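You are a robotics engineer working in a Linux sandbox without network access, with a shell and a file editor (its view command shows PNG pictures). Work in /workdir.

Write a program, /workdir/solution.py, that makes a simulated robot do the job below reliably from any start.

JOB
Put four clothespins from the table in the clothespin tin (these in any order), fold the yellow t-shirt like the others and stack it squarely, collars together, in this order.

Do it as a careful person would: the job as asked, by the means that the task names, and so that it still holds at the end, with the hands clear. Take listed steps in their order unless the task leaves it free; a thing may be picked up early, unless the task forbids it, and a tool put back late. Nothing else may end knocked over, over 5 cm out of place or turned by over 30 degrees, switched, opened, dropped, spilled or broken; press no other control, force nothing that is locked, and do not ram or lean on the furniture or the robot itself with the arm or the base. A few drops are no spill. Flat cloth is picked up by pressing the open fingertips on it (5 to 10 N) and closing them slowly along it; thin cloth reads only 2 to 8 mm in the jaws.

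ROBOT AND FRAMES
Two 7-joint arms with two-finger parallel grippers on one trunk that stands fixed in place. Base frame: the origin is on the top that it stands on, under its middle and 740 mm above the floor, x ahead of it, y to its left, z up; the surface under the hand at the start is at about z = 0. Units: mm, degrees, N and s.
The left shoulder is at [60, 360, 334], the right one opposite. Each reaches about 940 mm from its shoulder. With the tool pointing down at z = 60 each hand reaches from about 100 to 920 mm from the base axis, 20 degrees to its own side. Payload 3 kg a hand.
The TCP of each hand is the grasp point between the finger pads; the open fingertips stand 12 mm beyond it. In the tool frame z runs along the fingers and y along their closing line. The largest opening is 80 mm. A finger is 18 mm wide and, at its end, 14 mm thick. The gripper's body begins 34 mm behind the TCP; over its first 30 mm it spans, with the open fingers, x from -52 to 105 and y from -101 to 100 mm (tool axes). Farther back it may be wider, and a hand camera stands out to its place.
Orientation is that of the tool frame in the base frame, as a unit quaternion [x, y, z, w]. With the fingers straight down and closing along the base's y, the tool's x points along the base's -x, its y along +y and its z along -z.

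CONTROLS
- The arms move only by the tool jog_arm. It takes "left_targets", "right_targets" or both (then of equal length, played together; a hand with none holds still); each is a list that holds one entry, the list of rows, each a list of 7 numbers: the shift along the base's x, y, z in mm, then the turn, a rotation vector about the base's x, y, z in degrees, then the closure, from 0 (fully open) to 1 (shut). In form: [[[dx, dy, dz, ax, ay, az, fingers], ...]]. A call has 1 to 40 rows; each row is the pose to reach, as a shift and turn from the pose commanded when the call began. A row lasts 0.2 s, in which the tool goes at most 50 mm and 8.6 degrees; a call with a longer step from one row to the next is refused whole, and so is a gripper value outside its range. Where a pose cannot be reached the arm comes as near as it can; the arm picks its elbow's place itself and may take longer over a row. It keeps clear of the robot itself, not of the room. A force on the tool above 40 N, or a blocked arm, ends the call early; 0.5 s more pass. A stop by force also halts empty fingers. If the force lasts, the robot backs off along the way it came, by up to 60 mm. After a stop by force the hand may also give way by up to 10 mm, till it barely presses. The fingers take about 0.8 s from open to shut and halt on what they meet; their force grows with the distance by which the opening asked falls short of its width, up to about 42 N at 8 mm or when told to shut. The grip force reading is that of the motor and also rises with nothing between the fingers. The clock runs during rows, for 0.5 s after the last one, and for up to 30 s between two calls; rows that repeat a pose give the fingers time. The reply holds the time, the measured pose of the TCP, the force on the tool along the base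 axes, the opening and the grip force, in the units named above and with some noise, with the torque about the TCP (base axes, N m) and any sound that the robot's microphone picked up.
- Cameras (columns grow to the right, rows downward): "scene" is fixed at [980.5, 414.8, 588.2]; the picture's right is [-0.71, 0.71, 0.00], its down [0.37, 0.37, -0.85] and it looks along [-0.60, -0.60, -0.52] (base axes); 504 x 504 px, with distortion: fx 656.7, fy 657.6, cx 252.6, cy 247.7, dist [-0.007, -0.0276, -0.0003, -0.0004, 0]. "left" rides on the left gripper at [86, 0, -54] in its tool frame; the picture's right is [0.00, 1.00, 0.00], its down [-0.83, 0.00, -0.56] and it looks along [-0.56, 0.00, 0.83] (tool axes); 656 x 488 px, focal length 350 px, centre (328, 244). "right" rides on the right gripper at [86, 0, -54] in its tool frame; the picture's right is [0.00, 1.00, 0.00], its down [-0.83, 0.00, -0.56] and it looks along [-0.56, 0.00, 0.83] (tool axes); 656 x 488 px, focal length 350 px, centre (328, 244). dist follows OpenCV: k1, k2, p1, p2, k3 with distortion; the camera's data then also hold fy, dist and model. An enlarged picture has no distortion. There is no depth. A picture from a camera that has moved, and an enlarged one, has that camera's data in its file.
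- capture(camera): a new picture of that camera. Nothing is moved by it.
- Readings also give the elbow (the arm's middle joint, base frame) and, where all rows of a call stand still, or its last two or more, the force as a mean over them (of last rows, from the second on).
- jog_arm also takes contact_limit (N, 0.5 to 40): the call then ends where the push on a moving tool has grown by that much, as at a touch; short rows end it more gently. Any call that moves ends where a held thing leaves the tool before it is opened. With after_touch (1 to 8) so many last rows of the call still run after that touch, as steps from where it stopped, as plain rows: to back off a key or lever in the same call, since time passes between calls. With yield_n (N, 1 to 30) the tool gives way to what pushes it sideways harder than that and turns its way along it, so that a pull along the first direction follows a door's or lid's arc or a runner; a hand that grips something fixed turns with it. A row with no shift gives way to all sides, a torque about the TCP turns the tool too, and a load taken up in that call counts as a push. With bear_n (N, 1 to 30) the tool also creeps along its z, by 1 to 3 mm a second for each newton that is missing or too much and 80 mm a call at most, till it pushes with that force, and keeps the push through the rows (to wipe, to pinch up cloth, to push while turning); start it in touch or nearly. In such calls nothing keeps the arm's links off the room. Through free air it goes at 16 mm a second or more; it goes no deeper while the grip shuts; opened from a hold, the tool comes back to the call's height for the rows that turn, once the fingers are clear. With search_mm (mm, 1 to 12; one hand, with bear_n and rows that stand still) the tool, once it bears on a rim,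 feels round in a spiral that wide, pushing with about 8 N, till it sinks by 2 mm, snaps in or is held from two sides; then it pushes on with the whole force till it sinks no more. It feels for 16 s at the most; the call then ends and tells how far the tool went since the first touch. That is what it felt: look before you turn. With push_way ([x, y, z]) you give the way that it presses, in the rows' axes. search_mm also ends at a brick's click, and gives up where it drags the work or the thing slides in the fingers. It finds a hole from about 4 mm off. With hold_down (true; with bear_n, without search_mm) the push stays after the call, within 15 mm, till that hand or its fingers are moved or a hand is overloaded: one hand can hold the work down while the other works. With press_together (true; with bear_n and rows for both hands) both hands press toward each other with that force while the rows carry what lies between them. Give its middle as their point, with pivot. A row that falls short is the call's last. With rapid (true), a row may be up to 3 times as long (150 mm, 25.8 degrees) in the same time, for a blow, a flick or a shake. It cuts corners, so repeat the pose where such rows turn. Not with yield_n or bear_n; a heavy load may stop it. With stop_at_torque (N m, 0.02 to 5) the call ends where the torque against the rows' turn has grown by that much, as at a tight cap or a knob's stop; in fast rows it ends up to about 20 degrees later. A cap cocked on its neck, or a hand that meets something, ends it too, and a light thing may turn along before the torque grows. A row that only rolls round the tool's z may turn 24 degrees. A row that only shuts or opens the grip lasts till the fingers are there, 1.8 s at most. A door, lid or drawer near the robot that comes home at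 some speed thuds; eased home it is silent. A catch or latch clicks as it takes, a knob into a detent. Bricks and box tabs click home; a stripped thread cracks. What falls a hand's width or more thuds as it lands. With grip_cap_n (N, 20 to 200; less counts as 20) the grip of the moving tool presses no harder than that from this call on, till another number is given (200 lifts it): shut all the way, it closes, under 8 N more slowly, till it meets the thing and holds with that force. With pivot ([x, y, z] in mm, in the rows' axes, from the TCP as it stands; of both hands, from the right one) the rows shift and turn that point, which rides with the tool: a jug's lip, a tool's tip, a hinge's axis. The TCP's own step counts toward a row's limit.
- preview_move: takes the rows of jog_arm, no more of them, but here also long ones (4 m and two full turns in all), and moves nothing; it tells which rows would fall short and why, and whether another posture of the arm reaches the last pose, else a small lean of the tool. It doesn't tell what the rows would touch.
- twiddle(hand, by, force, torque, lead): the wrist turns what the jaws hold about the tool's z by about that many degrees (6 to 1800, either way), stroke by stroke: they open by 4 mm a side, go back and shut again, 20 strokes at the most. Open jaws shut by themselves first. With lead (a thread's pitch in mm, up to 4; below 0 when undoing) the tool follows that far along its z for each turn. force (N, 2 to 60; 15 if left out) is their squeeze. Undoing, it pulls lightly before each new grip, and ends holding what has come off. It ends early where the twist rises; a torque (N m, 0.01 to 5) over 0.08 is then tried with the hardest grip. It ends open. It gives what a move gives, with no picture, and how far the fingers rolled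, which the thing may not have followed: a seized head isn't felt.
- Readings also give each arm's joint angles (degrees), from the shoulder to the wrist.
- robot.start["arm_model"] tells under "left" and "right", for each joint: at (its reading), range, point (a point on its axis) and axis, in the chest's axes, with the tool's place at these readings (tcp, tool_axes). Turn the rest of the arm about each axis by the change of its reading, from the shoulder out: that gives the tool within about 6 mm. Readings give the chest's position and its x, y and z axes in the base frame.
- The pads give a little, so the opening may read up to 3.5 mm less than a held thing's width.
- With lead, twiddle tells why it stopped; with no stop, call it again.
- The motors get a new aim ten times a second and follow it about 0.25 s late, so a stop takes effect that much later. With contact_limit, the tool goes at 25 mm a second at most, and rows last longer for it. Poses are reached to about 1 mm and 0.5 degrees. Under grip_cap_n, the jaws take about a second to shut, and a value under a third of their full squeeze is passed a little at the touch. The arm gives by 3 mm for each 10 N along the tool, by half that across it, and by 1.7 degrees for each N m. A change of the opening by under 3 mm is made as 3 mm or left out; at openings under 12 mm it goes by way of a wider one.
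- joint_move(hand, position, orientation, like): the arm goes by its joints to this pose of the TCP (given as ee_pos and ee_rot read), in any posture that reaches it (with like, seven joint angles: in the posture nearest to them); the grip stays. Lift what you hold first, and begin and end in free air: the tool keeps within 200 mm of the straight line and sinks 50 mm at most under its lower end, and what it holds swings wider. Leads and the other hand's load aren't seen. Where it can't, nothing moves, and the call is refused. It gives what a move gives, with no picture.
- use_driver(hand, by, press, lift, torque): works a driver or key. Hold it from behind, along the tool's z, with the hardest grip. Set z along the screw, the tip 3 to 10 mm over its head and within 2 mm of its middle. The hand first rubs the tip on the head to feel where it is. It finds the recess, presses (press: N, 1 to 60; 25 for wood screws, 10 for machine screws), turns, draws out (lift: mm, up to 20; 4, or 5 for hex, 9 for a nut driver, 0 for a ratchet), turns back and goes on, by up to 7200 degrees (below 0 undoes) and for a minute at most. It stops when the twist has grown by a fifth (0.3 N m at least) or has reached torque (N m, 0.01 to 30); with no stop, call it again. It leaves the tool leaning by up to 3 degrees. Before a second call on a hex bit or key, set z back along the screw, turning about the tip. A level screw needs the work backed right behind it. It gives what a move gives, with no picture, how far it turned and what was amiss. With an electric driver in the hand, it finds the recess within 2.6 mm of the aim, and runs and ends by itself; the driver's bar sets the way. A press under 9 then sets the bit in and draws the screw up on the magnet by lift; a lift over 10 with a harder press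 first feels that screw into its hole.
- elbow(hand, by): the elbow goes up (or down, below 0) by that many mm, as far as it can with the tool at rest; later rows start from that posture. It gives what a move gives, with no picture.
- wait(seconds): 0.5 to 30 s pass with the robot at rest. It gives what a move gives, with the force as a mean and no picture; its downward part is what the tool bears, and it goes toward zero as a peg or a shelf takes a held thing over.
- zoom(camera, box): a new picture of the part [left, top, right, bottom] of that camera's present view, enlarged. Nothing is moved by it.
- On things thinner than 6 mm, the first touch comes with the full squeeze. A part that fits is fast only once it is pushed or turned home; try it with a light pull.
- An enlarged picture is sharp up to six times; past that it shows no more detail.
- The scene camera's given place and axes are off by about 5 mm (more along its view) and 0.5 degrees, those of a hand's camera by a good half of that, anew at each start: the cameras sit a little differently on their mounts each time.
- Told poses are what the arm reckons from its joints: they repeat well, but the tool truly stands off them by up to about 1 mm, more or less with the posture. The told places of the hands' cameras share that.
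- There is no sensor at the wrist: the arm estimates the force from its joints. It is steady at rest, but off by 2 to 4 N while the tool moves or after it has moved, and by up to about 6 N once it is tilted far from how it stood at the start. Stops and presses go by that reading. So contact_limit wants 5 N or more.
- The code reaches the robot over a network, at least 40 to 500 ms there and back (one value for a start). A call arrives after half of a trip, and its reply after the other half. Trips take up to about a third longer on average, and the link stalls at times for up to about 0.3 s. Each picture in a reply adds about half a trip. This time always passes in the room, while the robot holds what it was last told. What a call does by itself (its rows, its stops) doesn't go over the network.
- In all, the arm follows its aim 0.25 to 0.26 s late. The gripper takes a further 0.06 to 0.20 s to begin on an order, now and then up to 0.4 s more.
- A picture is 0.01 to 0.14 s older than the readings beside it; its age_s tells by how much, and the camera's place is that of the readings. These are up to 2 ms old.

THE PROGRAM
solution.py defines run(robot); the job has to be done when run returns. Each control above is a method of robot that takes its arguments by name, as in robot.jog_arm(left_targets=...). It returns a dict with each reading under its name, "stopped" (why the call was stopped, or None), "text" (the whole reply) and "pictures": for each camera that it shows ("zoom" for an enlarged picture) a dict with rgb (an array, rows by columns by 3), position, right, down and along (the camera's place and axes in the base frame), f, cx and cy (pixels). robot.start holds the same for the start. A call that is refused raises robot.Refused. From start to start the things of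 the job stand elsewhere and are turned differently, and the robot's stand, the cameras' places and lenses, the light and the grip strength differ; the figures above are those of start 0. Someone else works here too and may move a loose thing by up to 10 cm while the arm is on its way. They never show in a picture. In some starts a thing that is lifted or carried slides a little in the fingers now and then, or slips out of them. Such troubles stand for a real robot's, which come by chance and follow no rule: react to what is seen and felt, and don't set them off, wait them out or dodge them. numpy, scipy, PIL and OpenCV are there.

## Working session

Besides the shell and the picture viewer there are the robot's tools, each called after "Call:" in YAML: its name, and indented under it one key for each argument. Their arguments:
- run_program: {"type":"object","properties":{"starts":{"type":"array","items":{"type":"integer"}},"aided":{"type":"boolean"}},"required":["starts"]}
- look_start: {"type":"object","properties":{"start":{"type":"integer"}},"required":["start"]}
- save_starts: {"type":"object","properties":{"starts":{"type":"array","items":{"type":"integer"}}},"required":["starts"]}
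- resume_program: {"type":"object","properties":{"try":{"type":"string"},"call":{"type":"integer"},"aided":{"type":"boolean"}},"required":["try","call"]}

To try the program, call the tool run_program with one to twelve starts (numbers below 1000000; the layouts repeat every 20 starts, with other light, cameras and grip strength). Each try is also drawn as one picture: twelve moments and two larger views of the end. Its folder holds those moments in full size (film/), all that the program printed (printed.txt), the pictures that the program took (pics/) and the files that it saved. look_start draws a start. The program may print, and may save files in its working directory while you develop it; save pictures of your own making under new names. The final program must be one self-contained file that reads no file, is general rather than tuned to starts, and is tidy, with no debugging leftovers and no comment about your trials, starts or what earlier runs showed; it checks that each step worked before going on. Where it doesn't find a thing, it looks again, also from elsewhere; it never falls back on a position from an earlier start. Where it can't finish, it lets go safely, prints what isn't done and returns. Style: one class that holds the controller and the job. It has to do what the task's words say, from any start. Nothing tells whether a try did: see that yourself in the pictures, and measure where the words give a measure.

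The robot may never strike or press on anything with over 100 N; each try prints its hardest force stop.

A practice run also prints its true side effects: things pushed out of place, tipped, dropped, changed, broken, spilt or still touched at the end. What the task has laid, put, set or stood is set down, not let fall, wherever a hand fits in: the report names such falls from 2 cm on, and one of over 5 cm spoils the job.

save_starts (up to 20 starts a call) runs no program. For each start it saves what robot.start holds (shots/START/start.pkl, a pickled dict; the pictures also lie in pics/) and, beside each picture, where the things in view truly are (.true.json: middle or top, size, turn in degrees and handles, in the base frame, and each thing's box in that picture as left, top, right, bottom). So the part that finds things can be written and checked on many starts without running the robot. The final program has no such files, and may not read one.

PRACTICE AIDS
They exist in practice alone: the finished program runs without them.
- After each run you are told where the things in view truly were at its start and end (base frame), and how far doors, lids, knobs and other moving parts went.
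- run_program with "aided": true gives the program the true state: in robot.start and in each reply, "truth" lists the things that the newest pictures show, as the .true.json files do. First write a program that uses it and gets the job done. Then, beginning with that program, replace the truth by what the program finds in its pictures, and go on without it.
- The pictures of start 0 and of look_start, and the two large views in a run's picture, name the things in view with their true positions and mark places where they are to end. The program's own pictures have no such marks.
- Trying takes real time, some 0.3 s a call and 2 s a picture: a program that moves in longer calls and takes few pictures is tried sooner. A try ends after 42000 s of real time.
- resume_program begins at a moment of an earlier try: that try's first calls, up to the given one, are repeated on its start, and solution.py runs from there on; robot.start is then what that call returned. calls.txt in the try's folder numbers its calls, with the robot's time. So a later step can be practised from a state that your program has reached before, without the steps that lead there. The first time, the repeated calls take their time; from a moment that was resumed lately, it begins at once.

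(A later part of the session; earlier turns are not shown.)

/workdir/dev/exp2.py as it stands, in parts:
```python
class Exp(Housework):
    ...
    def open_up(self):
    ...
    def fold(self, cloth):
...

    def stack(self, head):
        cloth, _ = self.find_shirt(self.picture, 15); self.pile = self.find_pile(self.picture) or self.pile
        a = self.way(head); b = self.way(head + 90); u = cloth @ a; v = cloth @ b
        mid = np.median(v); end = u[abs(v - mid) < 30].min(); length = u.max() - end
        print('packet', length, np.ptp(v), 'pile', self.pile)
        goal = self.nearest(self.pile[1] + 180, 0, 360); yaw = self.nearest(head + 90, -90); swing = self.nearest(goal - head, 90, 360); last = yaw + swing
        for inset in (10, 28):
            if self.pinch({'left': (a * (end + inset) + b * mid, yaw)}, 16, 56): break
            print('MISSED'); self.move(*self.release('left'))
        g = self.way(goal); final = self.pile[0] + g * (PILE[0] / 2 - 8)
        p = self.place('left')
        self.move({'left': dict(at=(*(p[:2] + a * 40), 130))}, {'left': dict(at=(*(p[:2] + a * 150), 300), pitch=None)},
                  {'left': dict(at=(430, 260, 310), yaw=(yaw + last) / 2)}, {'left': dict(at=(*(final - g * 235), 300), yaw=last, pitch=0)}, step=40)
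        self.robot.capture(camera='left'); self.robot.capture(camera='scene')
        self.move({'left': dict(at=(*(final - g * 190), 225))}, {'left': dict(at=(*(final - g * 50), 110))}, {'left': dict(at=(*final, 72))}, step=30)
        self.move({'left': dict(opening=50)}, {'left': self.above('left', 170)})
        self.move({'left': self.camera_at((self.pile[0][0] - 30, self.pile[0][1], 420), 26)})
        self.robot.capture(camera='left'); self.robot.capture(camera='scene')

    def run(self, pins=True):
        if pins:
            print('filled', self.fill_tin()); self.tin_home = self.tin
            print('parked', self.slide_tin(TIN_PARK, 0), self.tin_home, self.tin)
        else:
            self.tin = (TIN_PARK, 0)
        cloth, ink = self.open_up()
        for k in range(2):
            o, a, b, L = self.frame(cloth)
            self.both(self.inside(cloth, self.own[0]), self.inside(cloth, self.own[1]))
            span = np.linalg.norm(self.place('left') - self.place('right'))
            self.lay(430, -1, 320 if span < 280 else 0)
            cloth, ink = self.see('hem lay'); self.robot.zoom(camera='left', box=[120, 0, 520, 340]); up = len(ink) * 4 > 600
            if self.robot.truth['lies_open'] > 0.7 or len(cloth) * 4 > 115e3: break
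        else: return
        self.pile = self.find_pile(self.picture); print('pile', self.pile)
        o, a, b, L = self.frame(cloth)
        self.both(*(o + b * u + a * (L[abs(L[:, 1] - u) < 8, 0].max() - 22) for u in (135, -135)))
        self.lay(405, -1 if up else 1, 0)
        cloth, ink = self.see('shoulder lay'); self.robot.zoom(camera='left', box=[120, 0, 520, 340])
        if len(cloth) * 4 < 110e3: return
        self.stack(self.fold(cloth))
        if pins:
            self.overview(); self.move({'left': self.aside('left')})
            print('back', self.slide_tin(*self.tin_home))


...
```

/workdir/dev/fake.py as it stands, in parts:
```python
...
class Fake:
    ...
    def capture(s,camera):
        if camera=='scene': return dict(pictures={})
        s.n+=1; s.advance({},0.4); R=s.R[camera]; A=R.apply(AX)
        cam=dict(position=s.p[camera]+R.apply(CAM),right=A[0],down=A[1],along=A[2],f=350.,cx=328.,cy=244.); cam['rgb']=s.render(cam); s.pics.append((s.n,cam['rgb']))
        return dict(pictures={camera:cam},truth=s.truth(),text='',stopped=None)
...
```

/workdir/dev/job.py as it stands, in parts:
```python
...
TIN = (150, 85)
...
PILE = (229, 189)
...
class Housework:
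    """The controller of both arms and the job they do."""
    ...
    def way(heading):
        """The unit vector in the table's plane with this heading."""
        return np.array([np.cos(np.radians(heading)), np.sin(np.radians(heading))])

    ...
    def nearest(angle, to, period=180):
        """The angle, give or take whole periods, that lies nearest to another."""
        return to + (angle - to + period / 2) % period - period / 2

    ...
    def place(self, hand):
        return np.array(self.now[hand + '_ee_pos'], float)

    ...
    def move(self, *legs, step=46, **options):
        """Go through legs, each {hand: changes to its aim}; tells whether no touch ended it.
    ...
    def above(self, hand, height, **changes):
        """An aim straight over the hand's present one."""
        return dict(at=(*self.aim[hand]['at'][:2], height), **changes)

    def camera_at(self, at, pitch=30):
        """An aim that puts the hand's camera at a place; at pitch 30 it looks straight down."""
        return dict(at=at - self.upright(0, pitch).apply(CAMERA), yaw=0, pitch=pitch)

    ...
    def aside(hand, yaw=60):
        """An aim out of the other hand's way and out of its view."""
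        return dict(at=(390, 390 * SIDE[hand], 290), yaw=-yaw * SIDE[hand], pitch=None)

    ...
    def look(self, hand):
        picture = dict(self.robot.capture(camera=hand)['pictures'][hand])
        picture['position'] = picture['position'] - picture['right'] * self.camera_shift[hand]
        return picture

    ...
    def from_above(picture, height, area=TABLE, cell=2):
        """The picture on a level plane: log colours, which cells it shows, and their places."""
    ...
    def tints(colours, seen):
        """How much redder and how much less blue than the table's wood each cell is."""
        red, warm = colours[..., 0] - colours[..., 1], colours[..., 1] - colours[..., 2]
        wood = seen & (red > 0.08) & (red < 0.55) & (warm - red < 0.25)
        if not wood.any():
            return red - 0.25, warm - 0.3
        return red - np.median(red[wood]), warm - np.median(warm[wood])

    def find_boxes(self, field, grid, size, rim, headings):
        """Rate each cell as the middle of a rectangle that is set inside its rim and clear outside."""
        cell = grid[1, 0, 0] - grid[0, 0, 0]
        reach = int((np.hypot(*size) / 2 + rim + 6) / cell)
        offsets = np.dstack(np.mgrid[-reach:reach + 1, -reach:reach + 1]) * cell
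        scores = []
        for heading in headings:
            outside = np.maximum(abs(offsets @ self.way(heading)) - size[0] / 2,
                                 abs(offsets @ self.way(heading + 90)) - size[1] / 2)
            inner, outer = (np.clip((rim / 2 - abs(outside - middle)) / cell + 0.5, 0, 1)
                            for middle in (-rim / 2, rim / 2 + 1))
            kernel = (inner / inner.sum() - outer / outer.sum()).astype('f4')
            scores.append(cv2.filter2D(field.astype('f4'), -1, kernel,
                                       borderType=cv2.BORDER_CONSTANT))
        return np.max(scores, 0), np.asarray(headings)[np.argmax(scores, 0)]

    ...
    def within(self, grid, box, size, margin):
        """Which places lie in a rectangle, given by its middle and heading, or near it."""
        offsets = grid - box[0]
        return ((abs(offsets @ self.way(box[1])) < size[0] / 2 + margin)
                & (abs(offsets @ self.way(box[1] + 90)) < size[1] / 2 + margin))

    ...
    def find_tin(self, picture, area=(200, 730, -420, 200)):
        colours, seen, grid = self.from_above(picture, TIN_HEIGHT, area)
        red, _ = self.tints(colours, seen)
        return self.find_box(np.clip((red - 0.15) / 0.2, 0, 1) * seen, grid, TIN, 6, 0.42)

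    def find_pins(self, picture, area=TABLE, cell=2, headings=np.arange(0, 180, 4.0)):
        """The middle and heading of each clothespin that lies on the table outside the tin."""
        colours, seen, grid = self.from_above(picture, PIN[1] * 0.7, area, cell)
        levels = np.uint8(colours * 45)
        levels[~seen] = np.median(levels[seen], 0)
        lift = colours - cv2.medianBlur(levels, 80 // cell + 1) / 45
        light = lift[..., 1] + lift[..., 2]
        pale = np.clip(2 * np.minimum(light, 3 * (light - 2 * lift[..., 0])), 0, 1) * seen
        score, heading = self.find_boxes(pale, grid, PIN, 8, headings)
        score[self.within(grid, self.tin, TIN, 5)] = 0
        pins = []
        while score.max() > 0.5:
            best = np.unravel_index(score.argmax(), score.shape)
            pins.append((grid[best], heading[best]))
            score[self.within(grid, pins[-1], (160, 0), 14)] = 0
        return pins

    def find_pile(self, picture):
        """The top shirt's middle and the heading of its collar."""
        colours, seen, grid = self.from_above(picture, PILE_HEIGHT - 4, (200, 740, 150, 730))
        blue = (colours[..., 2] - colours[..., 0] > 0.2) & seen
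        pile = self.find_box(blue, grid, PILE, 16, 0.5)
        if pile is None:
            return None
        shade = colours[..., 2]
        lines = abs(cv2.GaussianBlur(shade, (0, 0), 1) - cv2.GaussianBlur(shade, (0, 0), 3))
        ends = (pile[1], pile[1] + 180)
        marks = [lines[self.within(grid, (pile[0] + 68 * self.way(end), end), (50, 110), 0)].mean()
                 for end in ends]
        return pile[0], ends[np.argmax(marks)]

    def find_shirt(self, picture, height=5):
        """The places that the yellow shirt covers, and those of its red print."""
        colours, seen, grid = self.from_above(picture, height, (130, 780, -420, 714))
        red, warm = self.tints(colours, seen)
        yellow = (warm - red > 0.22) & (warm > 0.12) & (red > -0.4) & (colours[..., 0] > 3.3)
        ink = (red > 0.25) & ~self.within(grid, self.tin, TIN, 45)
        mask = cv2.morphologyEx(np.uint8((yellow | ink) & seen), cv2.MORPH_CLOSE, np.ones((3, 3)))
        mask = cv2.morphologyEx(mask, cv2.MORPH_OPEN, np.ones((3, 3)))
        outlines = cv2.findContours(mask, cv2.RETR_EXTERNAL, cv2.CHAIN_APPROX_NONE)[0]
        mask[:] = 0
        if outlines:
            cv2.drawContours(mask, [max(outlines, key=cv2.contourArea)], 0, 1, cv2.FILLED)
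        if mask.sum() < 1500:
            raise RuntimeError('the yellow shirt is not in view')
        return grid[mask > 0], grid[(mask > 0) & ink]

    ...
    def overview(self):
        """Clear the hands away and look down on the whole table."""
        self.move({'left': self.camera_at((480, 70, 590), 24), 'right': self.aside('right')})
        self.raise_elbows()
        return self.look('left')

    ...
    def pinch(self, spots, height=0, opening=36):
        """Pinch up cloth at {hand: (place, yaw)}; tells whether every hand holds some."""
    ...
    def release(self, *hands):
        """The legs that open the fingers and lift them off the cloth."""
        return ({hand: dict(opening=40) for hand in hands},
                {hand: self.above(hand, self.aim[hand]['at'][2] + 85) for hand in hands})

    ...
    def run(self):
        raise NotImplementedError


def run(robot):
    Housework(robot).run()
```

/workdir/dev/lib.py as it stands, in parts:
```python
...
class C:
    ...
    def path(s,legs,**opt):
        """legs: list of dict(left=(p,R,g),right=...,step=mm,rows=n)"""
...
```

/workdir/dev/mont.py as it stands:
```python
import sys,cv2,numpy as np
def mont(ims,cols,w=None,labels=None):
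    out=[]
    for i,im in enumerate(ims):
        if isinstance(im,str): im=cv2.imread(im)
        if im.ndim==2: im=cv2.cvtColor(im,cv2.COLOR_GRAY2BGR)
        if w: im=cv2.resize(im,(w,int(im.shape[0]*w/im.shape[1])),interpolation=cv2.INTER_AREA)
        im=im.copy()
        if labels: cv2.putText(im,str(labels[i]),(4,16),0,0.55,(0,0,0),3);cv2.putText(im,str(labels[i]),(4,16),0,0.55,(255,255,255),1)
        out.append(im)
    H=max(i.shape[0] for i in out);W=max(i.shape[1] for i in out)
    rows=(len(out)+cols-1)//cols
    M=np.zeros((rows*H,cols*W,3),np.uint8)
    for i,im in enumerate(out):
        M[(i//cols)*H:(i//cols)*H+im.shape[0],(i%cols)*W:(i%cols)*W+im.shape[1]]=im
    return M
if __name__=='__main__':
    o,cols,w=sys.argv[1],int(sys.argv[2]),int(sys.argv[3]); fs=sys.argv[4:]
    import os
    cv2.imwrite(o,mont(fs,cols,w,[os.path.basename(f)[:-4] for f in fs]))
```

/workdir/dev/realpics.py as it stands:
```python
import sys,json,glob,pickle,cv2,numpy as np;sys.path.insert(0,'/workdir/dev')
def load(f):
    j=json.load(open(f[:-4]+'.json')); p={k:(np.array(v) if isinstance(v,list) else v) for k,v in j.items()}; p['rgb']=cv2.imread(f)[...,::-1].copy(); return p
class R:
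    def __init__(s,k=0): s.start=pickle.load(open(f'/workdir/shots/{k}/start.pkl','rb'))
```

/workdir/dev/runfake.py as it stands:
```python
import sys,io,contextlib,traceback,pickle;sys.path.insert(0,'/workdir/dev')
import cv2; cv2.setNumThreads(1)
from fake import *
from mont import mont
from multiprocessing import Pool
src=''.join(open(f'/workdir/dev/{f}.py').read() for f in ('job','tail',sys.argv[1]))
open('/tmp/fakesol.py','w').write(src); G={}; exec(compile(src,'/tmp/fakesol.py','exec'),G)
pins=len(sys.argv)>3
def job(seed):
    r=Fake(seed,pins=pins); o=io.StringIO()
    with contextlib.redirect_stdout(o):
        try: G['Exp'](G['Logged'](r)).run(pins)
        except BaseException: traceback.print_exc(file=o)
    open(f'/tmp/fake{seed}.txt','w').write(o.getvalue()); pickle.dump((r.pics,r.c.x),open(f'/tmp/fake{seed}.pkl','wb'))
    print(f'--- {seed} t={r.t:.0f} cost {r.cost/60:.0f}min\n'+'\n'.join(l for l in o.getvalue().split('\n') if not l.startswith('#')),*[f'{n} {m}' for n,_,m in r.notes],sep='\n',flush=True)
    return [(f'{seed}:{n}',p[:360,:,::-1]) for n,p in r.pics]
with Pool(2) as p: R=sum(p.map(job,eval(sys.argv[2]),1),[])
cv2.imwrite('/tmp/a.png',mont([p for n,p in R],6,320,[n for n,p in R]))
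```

View /tmp/a.png

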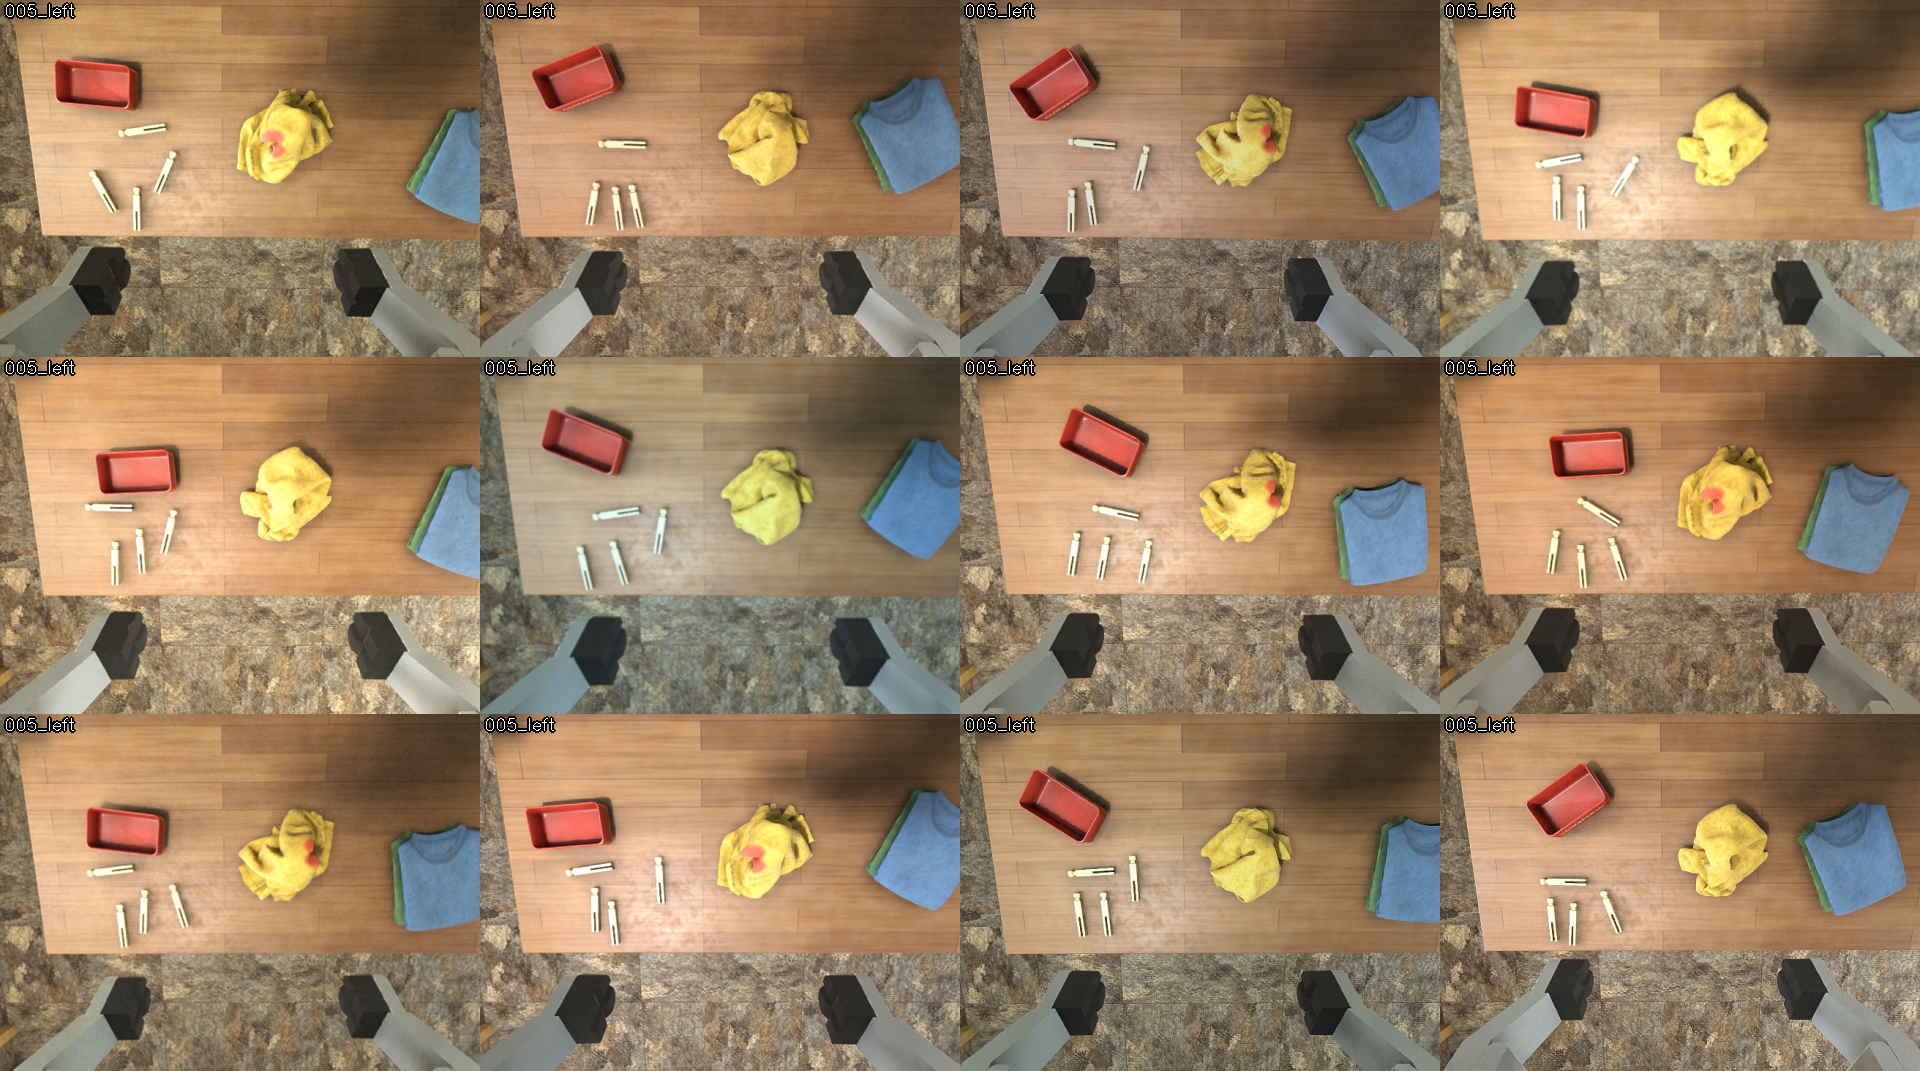

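```bash
cd /workdir; python3 - <<'E'
s=open('dev/job.py').read()
s=s.replace("""        score[self.within(grid, self.tin, TIN, 5)] = 0
""","""        score[self.within(grid, self.tin, TIN, 5)] = 0
        score[cv2.blur(np.float32(self.yellow(colours, seen)), (60 // cell,) * 2) > 0.35] = 0
""")
s=s.replace("""    def find_boxes(self""","""    def yellow(self, colours, seen):
        red, warm = self.tints(colours, seen)
        return (warm - red > 0.22) & (warm > 0.12) & (red > -0.4) & (colours[..., 0] > 3.3) & seen

    def find_boxes(self""")
s=s.replace("""        red, warm = self.tints(colours, seen)
        yellow = (warm - red > 0.22) & (warm > 0.12) & (red > -0.4) & (colours[..., 0] > 3.3)
        ink = (red > 0.25) & ~self.within(grid, self.tin, TIN, 45)
        mask = cv2.morphologyEx(np.uint8((yellow | ink) & seen), cv2.MORPH_CLOSE, np.ones((3, 3)))
""","""        ink = (self.tints(colours, seen)[0] > 0.25) & seen & ~self.within(grid, self.tin, TIN, 45)
        mask = np.uint8(self.yellow(colours, seen) | ink)
        mask = cv2.morphologyEx(mask, cv2.MORPH_CLOSE, np.ones((3, 3)))
""")
s=s.replace("(200, 740, 150, 730))","(200, 740, 50, 780))")
open('dev/job.py','w').write(s)
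s=open('dev/exp2.py').read()
a=s.index("    def stack(self, head):"); b=s.index("    def run(self, pins")
s=s[:a]+'''    def pile_look(self, at=(510, 500)):
        self.move({'left': self.camera_at((*at, 480), 24), 'right': self.aside('right')})
        self.pic = self.look('left'); pile = self.find_pile(self.pic); print('pile', pile); return pile

    def stack(self, head, axial):
        cloth, _ = self.find_shirt(self.picture, 15)
        a = self.way(head); b = self.way(head + 90); u = cloth @ a; v = cloth @ b
        mid = np.median(v); end = u[abs(v - mid) < 30].min(); length = u.max() - end
        print('packet', length, np.ptp(v), 'pile', self.pile)
        goal = self.nearest(self.pile[1] + 180, 0, 360)
        yaw = self.nearest(head + 90 * axial, -90 if axial or abs(self.nearest(head, 0, 360)) < 90 else -180)
        yaw = yaw if axial else self.nearest(head, -60, 360)
        last = yaw + self.nearest(goal - head, 90, 360)
        for inset in ((10, 28) if axial else (14, 24)):
            if self.pinch({'left': (a * (end + inset) + b * mid, yaw)}, 16, 56 if axial else 36): break
            print('MISSED'); self.move(*self.release('left'))
        g = self.way(goal); final = self.pile[0] + g * (PILE[0] / 2 - 8)
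        p = self.place('left')
        self.move({'left': dict(at=(*(p[:2] + a * 40), 130))}, {'left': dict(at=(*(p[:2] + a * 150), 300), pitch=None)},
                  {'left': dict(at=(430, 260, 310), yaw=(yaw + last) / 2)}, {'left': dict(at=(*(final - g * 235), 300), yaw=last, pitch=0)}, step=40)
        self.robot.capture(camera='left'); self.robot.capture(camera='scene')
        self.move({'left': dict(at=(*(final - g * 190), 225))}, {'left': dict(at=(*(final - g * 50), 110))}, {'left': dict(at=(*final, 72))}, step=30)
        self.move({'left': dict(opening=50)}, {'left': self.above('left', 170)})
        self.pile_look(self.pile[0]); self.robot.capture(camera='scene')

    def push(self, side, by):
        head = self.nearest(self.pile[1] + 90, 90 * side); n = self.way(head)
        at = lambda d, z: {'left': dict(at=(*(self.pile[0] - 8 + n * (95 + 13 + d)), z), yaw=head, pitch=30, opening=80)}
        self.move(at(30, 160), at(30, 17))
        self.move(at(-by, 17), step=20)
        self.move(at(25 - by, 17), at(25 - by, 160))
        self.pile = (self.pile[0] - n * by, self.pile[1]); print('expect', self.pile)
        self.pile_look(self.pile[0])

'''+s[b:]
s=s.replace("self.pile = self.find_pile(self.picture); print('pile', self.pile)\n        o, a","o, a")
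s=s.replace("        cloth, ink = self.open_up()\n","        self.pile = self.pile_look()\n        cloth, ink = self.open_up()\n")
s=s.replace("self.stack(self.fold(cloth))\n","import os\n        self.stack(self.fold(cloth), os.getcwd()[-1] in '03')\n        self.push(1, 150); self.push(-1, 150)\n")
s=s.replace("self.overview(); self.move({'left': self.aside('left')})","self.move({'left': self.aside('left')})")
open('dev/exp2.py','w').write(s)
E
cat > /tmp/t3.py <<'E'
import sys;sys.path.insert(0,'/workdir/dev')
from realpics import *
import job
np.set_printoptions(precision=0,suppress=True)
H=job.Housework(R(0))
for f in sorted(glob.glob('runs/007_*/pics/002_right.png')):
    p=load(f); H.tin=H.find_tin(p); print(f,[m for m,h in H.find_pins(p)])
E
python3 /tmp/t3.py | sed 's/array//g'; python3 - <<'E'
import json
for k in range(20):
    print(k,[(t['centre'][:2],t['yaw']) for c in ('scene','left') for t in json.load(open(f'/workdir/shots/{k}/pics/000_{c}.true.json'))['things'] if 'blue' in t['name'] and 'centre' in t][:1],end=' ')
E
export OMP_NUM_THREADS=1; rm -f /tmp/a.png; time python3 dev/runfake.py exp2 [2,3] 2>&1 | cut -c1-200 | head -120
```

```text
runs/007_start24/pics/002_right.png [([ 572., -102.]), ([ 478., -148.]), ([ 660., -172.]), ([ 620., -248.])]
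runs/007_start25/pics/002_right.png [([ 662., -164.]), ([ 656., -120.]), ([ 512., -144.]), ([ 652., -222.])]
runs/007_start26/pics/002_right.png [([556., -58.]), ([ 502., -168.]), ([ 642., -180.]), ([ 662., -226.])]
runs/007_start27/pics/002_right.png [([574., -54.]), ([ 540., -204.])]
runs/007_start28/pics/002_right.png [([576., -94.]), ([ 620., -160.]), ([ 520., -224.]), ([ 650., -220.])]
runs/007_start29/pics/002_right.png [([576., -64.]), ([ 536., -162.]), ([ 654., -162.]), ([ 666., -244.])]
runs/007_start30/pics/002_right.png [([646., -64.]), ([ 532., -126.]), ([ 640., -164.]), ([ 628., -232.])]
runs/007_start31/pics/002_right.png [([ 670., -166.]), ([652., -78.]), ([ 538., -118.]), ([ 632., -232.])]
runs/007_start32/pics/002_right.png [([612., -78.]), ([ 626., -162.]), ([ 528., -230.]), ([ 660., -216.])]
runs/007_start33/pics/002_right.png [([554., -66.]), ([ 530., -222.]), ([ 654., -178.]), ([ 622., -218.])]
runs/007_start35/pics/002_right.png [([546., -82.]), ([ 630., -152.]), ([ 532., -178.]), ([ 632., -214.])]
runs/007_start38/pics/002_right.png [([ 664., -184.]), ([636., -90.]), ([ 562., -198.]), ([ 654., -232.])]
0 [([486.0, 478.0], 67.0)] 1 [] 2 [] 3 [] 4 [] 5 [([489.0, 493.0], 119.0)] 6 [] 7 [] 8 [] 9 [] 10 [] 11 [([551.0, 457.0], 75.0)] 12 [([548.0, 510.0], 99.0)] 13 [] 14 [] 15 [] 16 [] 17 [] 18 [] 19 [([487.0, 453.0], 78.0)] --- 2 t=226 cost 46min
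pile (array([520., 480.]), np.float64(180.0))
== heap: area 39k ink 256 x 406.0..646.0 y 8.0..240.0
== diagonal: area 95k ink 0 x 420.0..718.0 y -242.0..280.0
== laid: area 122k ink 3120 x 348.0..722.0 y -204.0..250.0
== hem lay: area 150k ink 3592 x 244.0..682.0 y -208.0..244.0
== shoulder lay: area 138k ink 0 x 260.0..664.0 y -210.0..228.0
frame [654.  18.] -177.19019186392973 length 392.7419856119521
side 1 {'right': (18, np.float64(143.20737027940908)), 'left': (np.float64(307.7419856119521), np.float64(182.92402765835521))}
== side: area 98k ink 0 x 252.0..666.0 y -66.0..228.0
side -1 {'left': (18, np.float64(139.66562116586164)), 'right': (np.float64(307.7419856119521), np.float64(183.54904220780466))}
== side: area 64k ink 0 x 230.0..664.0 y -86.0..100.0
MISSED
MISSED
== half: area 64k ink 0 x 230.0..664.0 y -84.0..104.0
packet 417.1052978532402 185.6783419354912 pile (array([520., 480.]), np.float64(180.0))
pile (array([520., 480.]), np.float64(0.0))
expect (array([520., 330.]), np.float64(180.0))
pile (array([520., 482.]), np.float64(0.0))
expect (array([520., 480.]), np.float64(180.0))
pile (array([520., 480.]), np.float64(0.0))

36 slack left -1 [265. 162.  64.] {'j6': 8, 'j7': -46, 'd': 214}
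37 slack right -8 [ 275. -163.  122.] {'j6': 22, 'j7': -45, 'd': 207}
46 gap 18 [435. -71. 269.] [ 532. -241.  175.]
47 gap 22 [ 356. -180.   15.] [ 643. -126.   14.]
48 gap 18 [ 355. -173.   35.] [ 643. -122.   34.]
52 gap 28 [617. 145. 140.] [344. 111. 112.]
53 gap 17 [629. 157.  85.] [338. 186.  85.]
55 gap 29 [630. 153.  35.] [338. 179.  34.]
81 pile left [564. 576.   2.]
82 pile left [512. 517.  20.]
--- 3 t=207 cost 44min
pile (array([520., 480.]), np.float64(180.0))
== heap: area 33k ink 3660 x 400.0..606.0 y 12.0..272.0
== diagonal: area 107k ink 0 x 386.0..728.0 y -266.0..258.0
== laid: area 121k ink 0 x 352.0..696.0 y -230.0..244.0
== hem lay: area 153k ink 0 x 246.0..684.0 y -220.0..238.0
== shoulder lay: area 140k ink 0 x 290.0..730.0 y -174.0..196.0
frame [300.  18.] -3.9989738439468128 length 430.5661630664769
side 1 {'left': (np.float64(345.5661630664769), np.float64(146.78617533532673)), 'right': (18, np.float64(140.85416675388484))}
== side: area 97k ink 0 x 288.0..730.0 y -174.0..84.0
side -1 {'right': (np.float64(345.5661630664769), np.float64(124.09383885844946)), 'left': (18, np.float64(142.00636983528696))}
== side: area 86k ink 0 x 292.0..730.0 y -164.0..84.0
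== half: area 47k ink 0 x 526.0..734.0 y -174.0..88.0
packet 210.98051265821323 269.0879333213445 pile (array([520., 480.]), np.float64(180.0))
pile None
expect (array([520., 330.]), np.float64(180.0))
pile None
expect (array([520., 480.]), np.float64(180.0))
pile None

33 slack left -1 [265. 162.  64.] {'j6': 8, 'j7': -46, 'd': 214}
34 slack right -7 [ 275. -162.  122.] {'j6': 22, 'j7': -45, 'd': 208}
51 gap 29 [339. -99. 141.] [ 604. -165.  112.]
72 pile left [564. 576.   2.]
73 pile left [512. 517.  20.]
real	1m47.545s
user	3m29.247s
sys	0m0.366s
```

```bash
cd /workdir; cat > /tmp/t3.py <<'E'
import sys;sys.path.insert(0,'/workdir/dev')
from realpics import *
import job
from mont import mont
np.set_printoptions(precision=2,suppress=True)
H=job.Housework(R(0)); ims=[]
orig=H.find_boxes
def fb(field,*a):
    r=orig(field,*a); H.last=(field,r[0].copy(),r[1]); return r
H.find_boxes=fb
for f in sorted(glob.glob('runs/007_*/pics/002_right.png')):
    p=load(f); H.tin=H.find_tin(p); H.find_pins(p); field,score,hd=H.last
    colours,seen,grid=H.from_above(p,11); score[H.within(grid,H.tin,job.TIN,5)]=0;score[cv2.blur(np.float32(H.yellow(colours, seen)), (30,30)) > 0.35] = 0; S=[]
    for k in range(6):
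        b=np.unravel_index(score.argmax(),score.shape); S.append(score[b]); score[H.within(grid,(grid[b],hd[b]),(160,0),14)]=0
    print(f,np.array(S))
    ims+=[np.uint8(np.exp(colours)-6)[120:,40:220,::-1],np.uint8(field*255)[120:,40:220]]
cv2.imwrite('/tmp/a.png',mont(ims,8,230,['']*24))
E
rm -f /tmp/a.png; python3 /tmp/t3.py
```

```text
runs/007_start24/pics/002_right.png [0.81 0.77 0.77 0.71 0.31 0.26]
runs/007_start25/pics/002_right.png [0.81 0.79 0.77 0.74 0.22 0.21]
runs/007_start26/pics/002_right.png [0.8  0.77 0.73 0.66 0.25 0.21]
runs/007_start27/pics/002_right.png [0.81 0.6  0.5  0.37 0.3  0.22]
runs/007_start28/pics/002_right.png [0.8  0.79 0.76 0.74 0.29 0.27]
runs/007_start29/pics/002_right.png [0.8  0.74 0.7  0.69 0.19 0.19]
runs/007_start30/pics/002_right.png [0.77 0.75 0.72 0.63 0.23 0.23]
runs/007_start31/pics/002_right.png [0.81 0.8  0.78 0.72 0.24 0.23]
runs/007_start32/pics/002_right.png [0.83 0.8  0.75 0.74 0.23 0.22]
runs/007_start33/pics/002_right.png [0.79 0.68 0.66 0.57 0.23 0.22]
runs/007_start35/pics/002_right.png [0.79 0.74 0.73 0.68 0.24 0.23]
runs/007_start38/pics/002_right.png [0.83 0.82 0.77 0.73 0.23 0.2 ]
```

View /tmp/a.png

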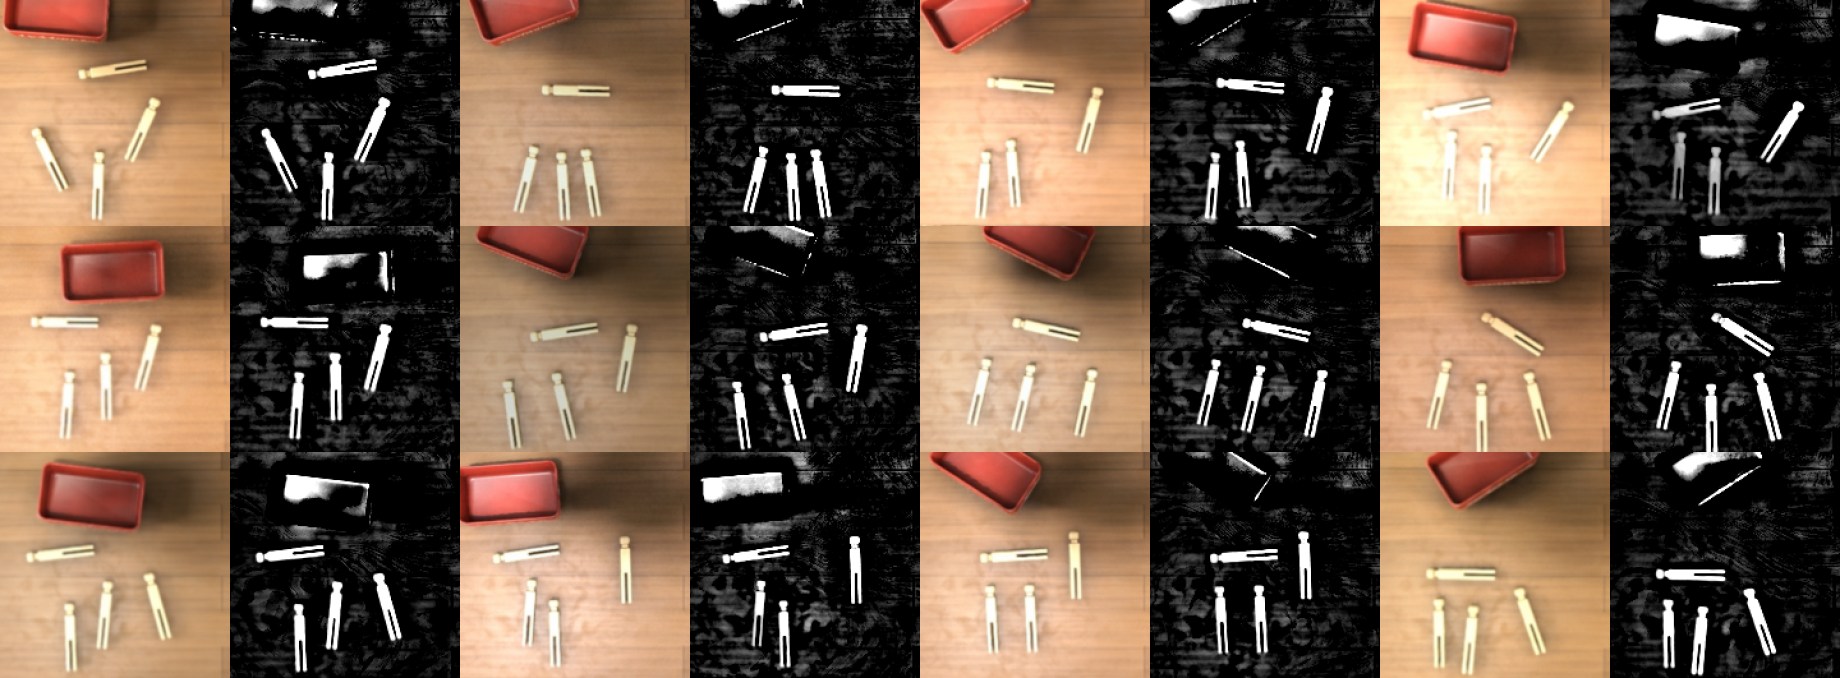

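```bash
cd /workdir; python3 - <<'E'
s=open('dev/job.py').read()
s=s.replace("""        lift = colours - cv2.medianBlur(levels, 80 // cell + 1) / 45
        light = lift[..., 1] + lift[..., 2]
        pale = np.clip(2 * np.minimum(light, 3 * (light - 2 * lift[..., 0])), 0, 1) * seen
""","""        wood = (cv2.medianBlur(levels, 80 // cell + 1) + 0.5) / 45
        lift = colours - wood
        light = lift[..., 1] + lift[..., 2]
        headroom = np.clip(0.6 * (np.log(261) - wood[..., 1:]).sum(2), 0.12, 0.5)
        pale = np.clip(np.minimum(light, 3 * (light - 2 * lift[..., 0])) / headroom, 0, 1) * seen
""").replace("while score.max() > 0.5:","while score.max() > 0.45:")
open('dev/job.py','w').write(s)
E
python3 /tmp/t3.py; cat dev/job.py dev/tail.py dev/exp2.py > solution.py
```

```text
runs/007_start24/pics/002_right.png [0.82 0.77 0.77 0.71 0.31 0.25]
runs/007_start25/pics/002_right.png [0.81 0.8  0.76 0.74 0.21 0.21]
runs/007_start26/pics/002_right.png [0.79 0.76 0.74 0.7  0.25 0.2 ]
runs/007_start27/pics/002_right.png [0.83 0.73 0.71 0.66 0.29 0.24]
runs/007_start28/pics/002_right.png [0.81 0.79 0.76 0.75 0.29 0.27]
runs/007_start29/pics/002_right.png [0.8  0.74 0.69 0.69 0.19 0.19]
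runs/007_start30/pics/002_right.png [0.77 0.75 0.72 0.66 0.23 0.22]
runs/007_start31/pics/002_right.png [0.81 0.8  0.77 0.73 0.23 0.23]
runs/007_start32/pics/002_right.png [0.83 0.8  0.76 0.74 0.23 0.21]
runs/007_start33/pics/002_right.png [0.78 0.69 0.69 0.65 0.23 0.22]
runs/007_start35/pics/002_right.png [0.79 0.75 0.73 0.7  0.25 0.22]
runs/007_start38/pics/002_right.png [0.83 0.82 0.77 0.73 0.23 0.2 ]
```

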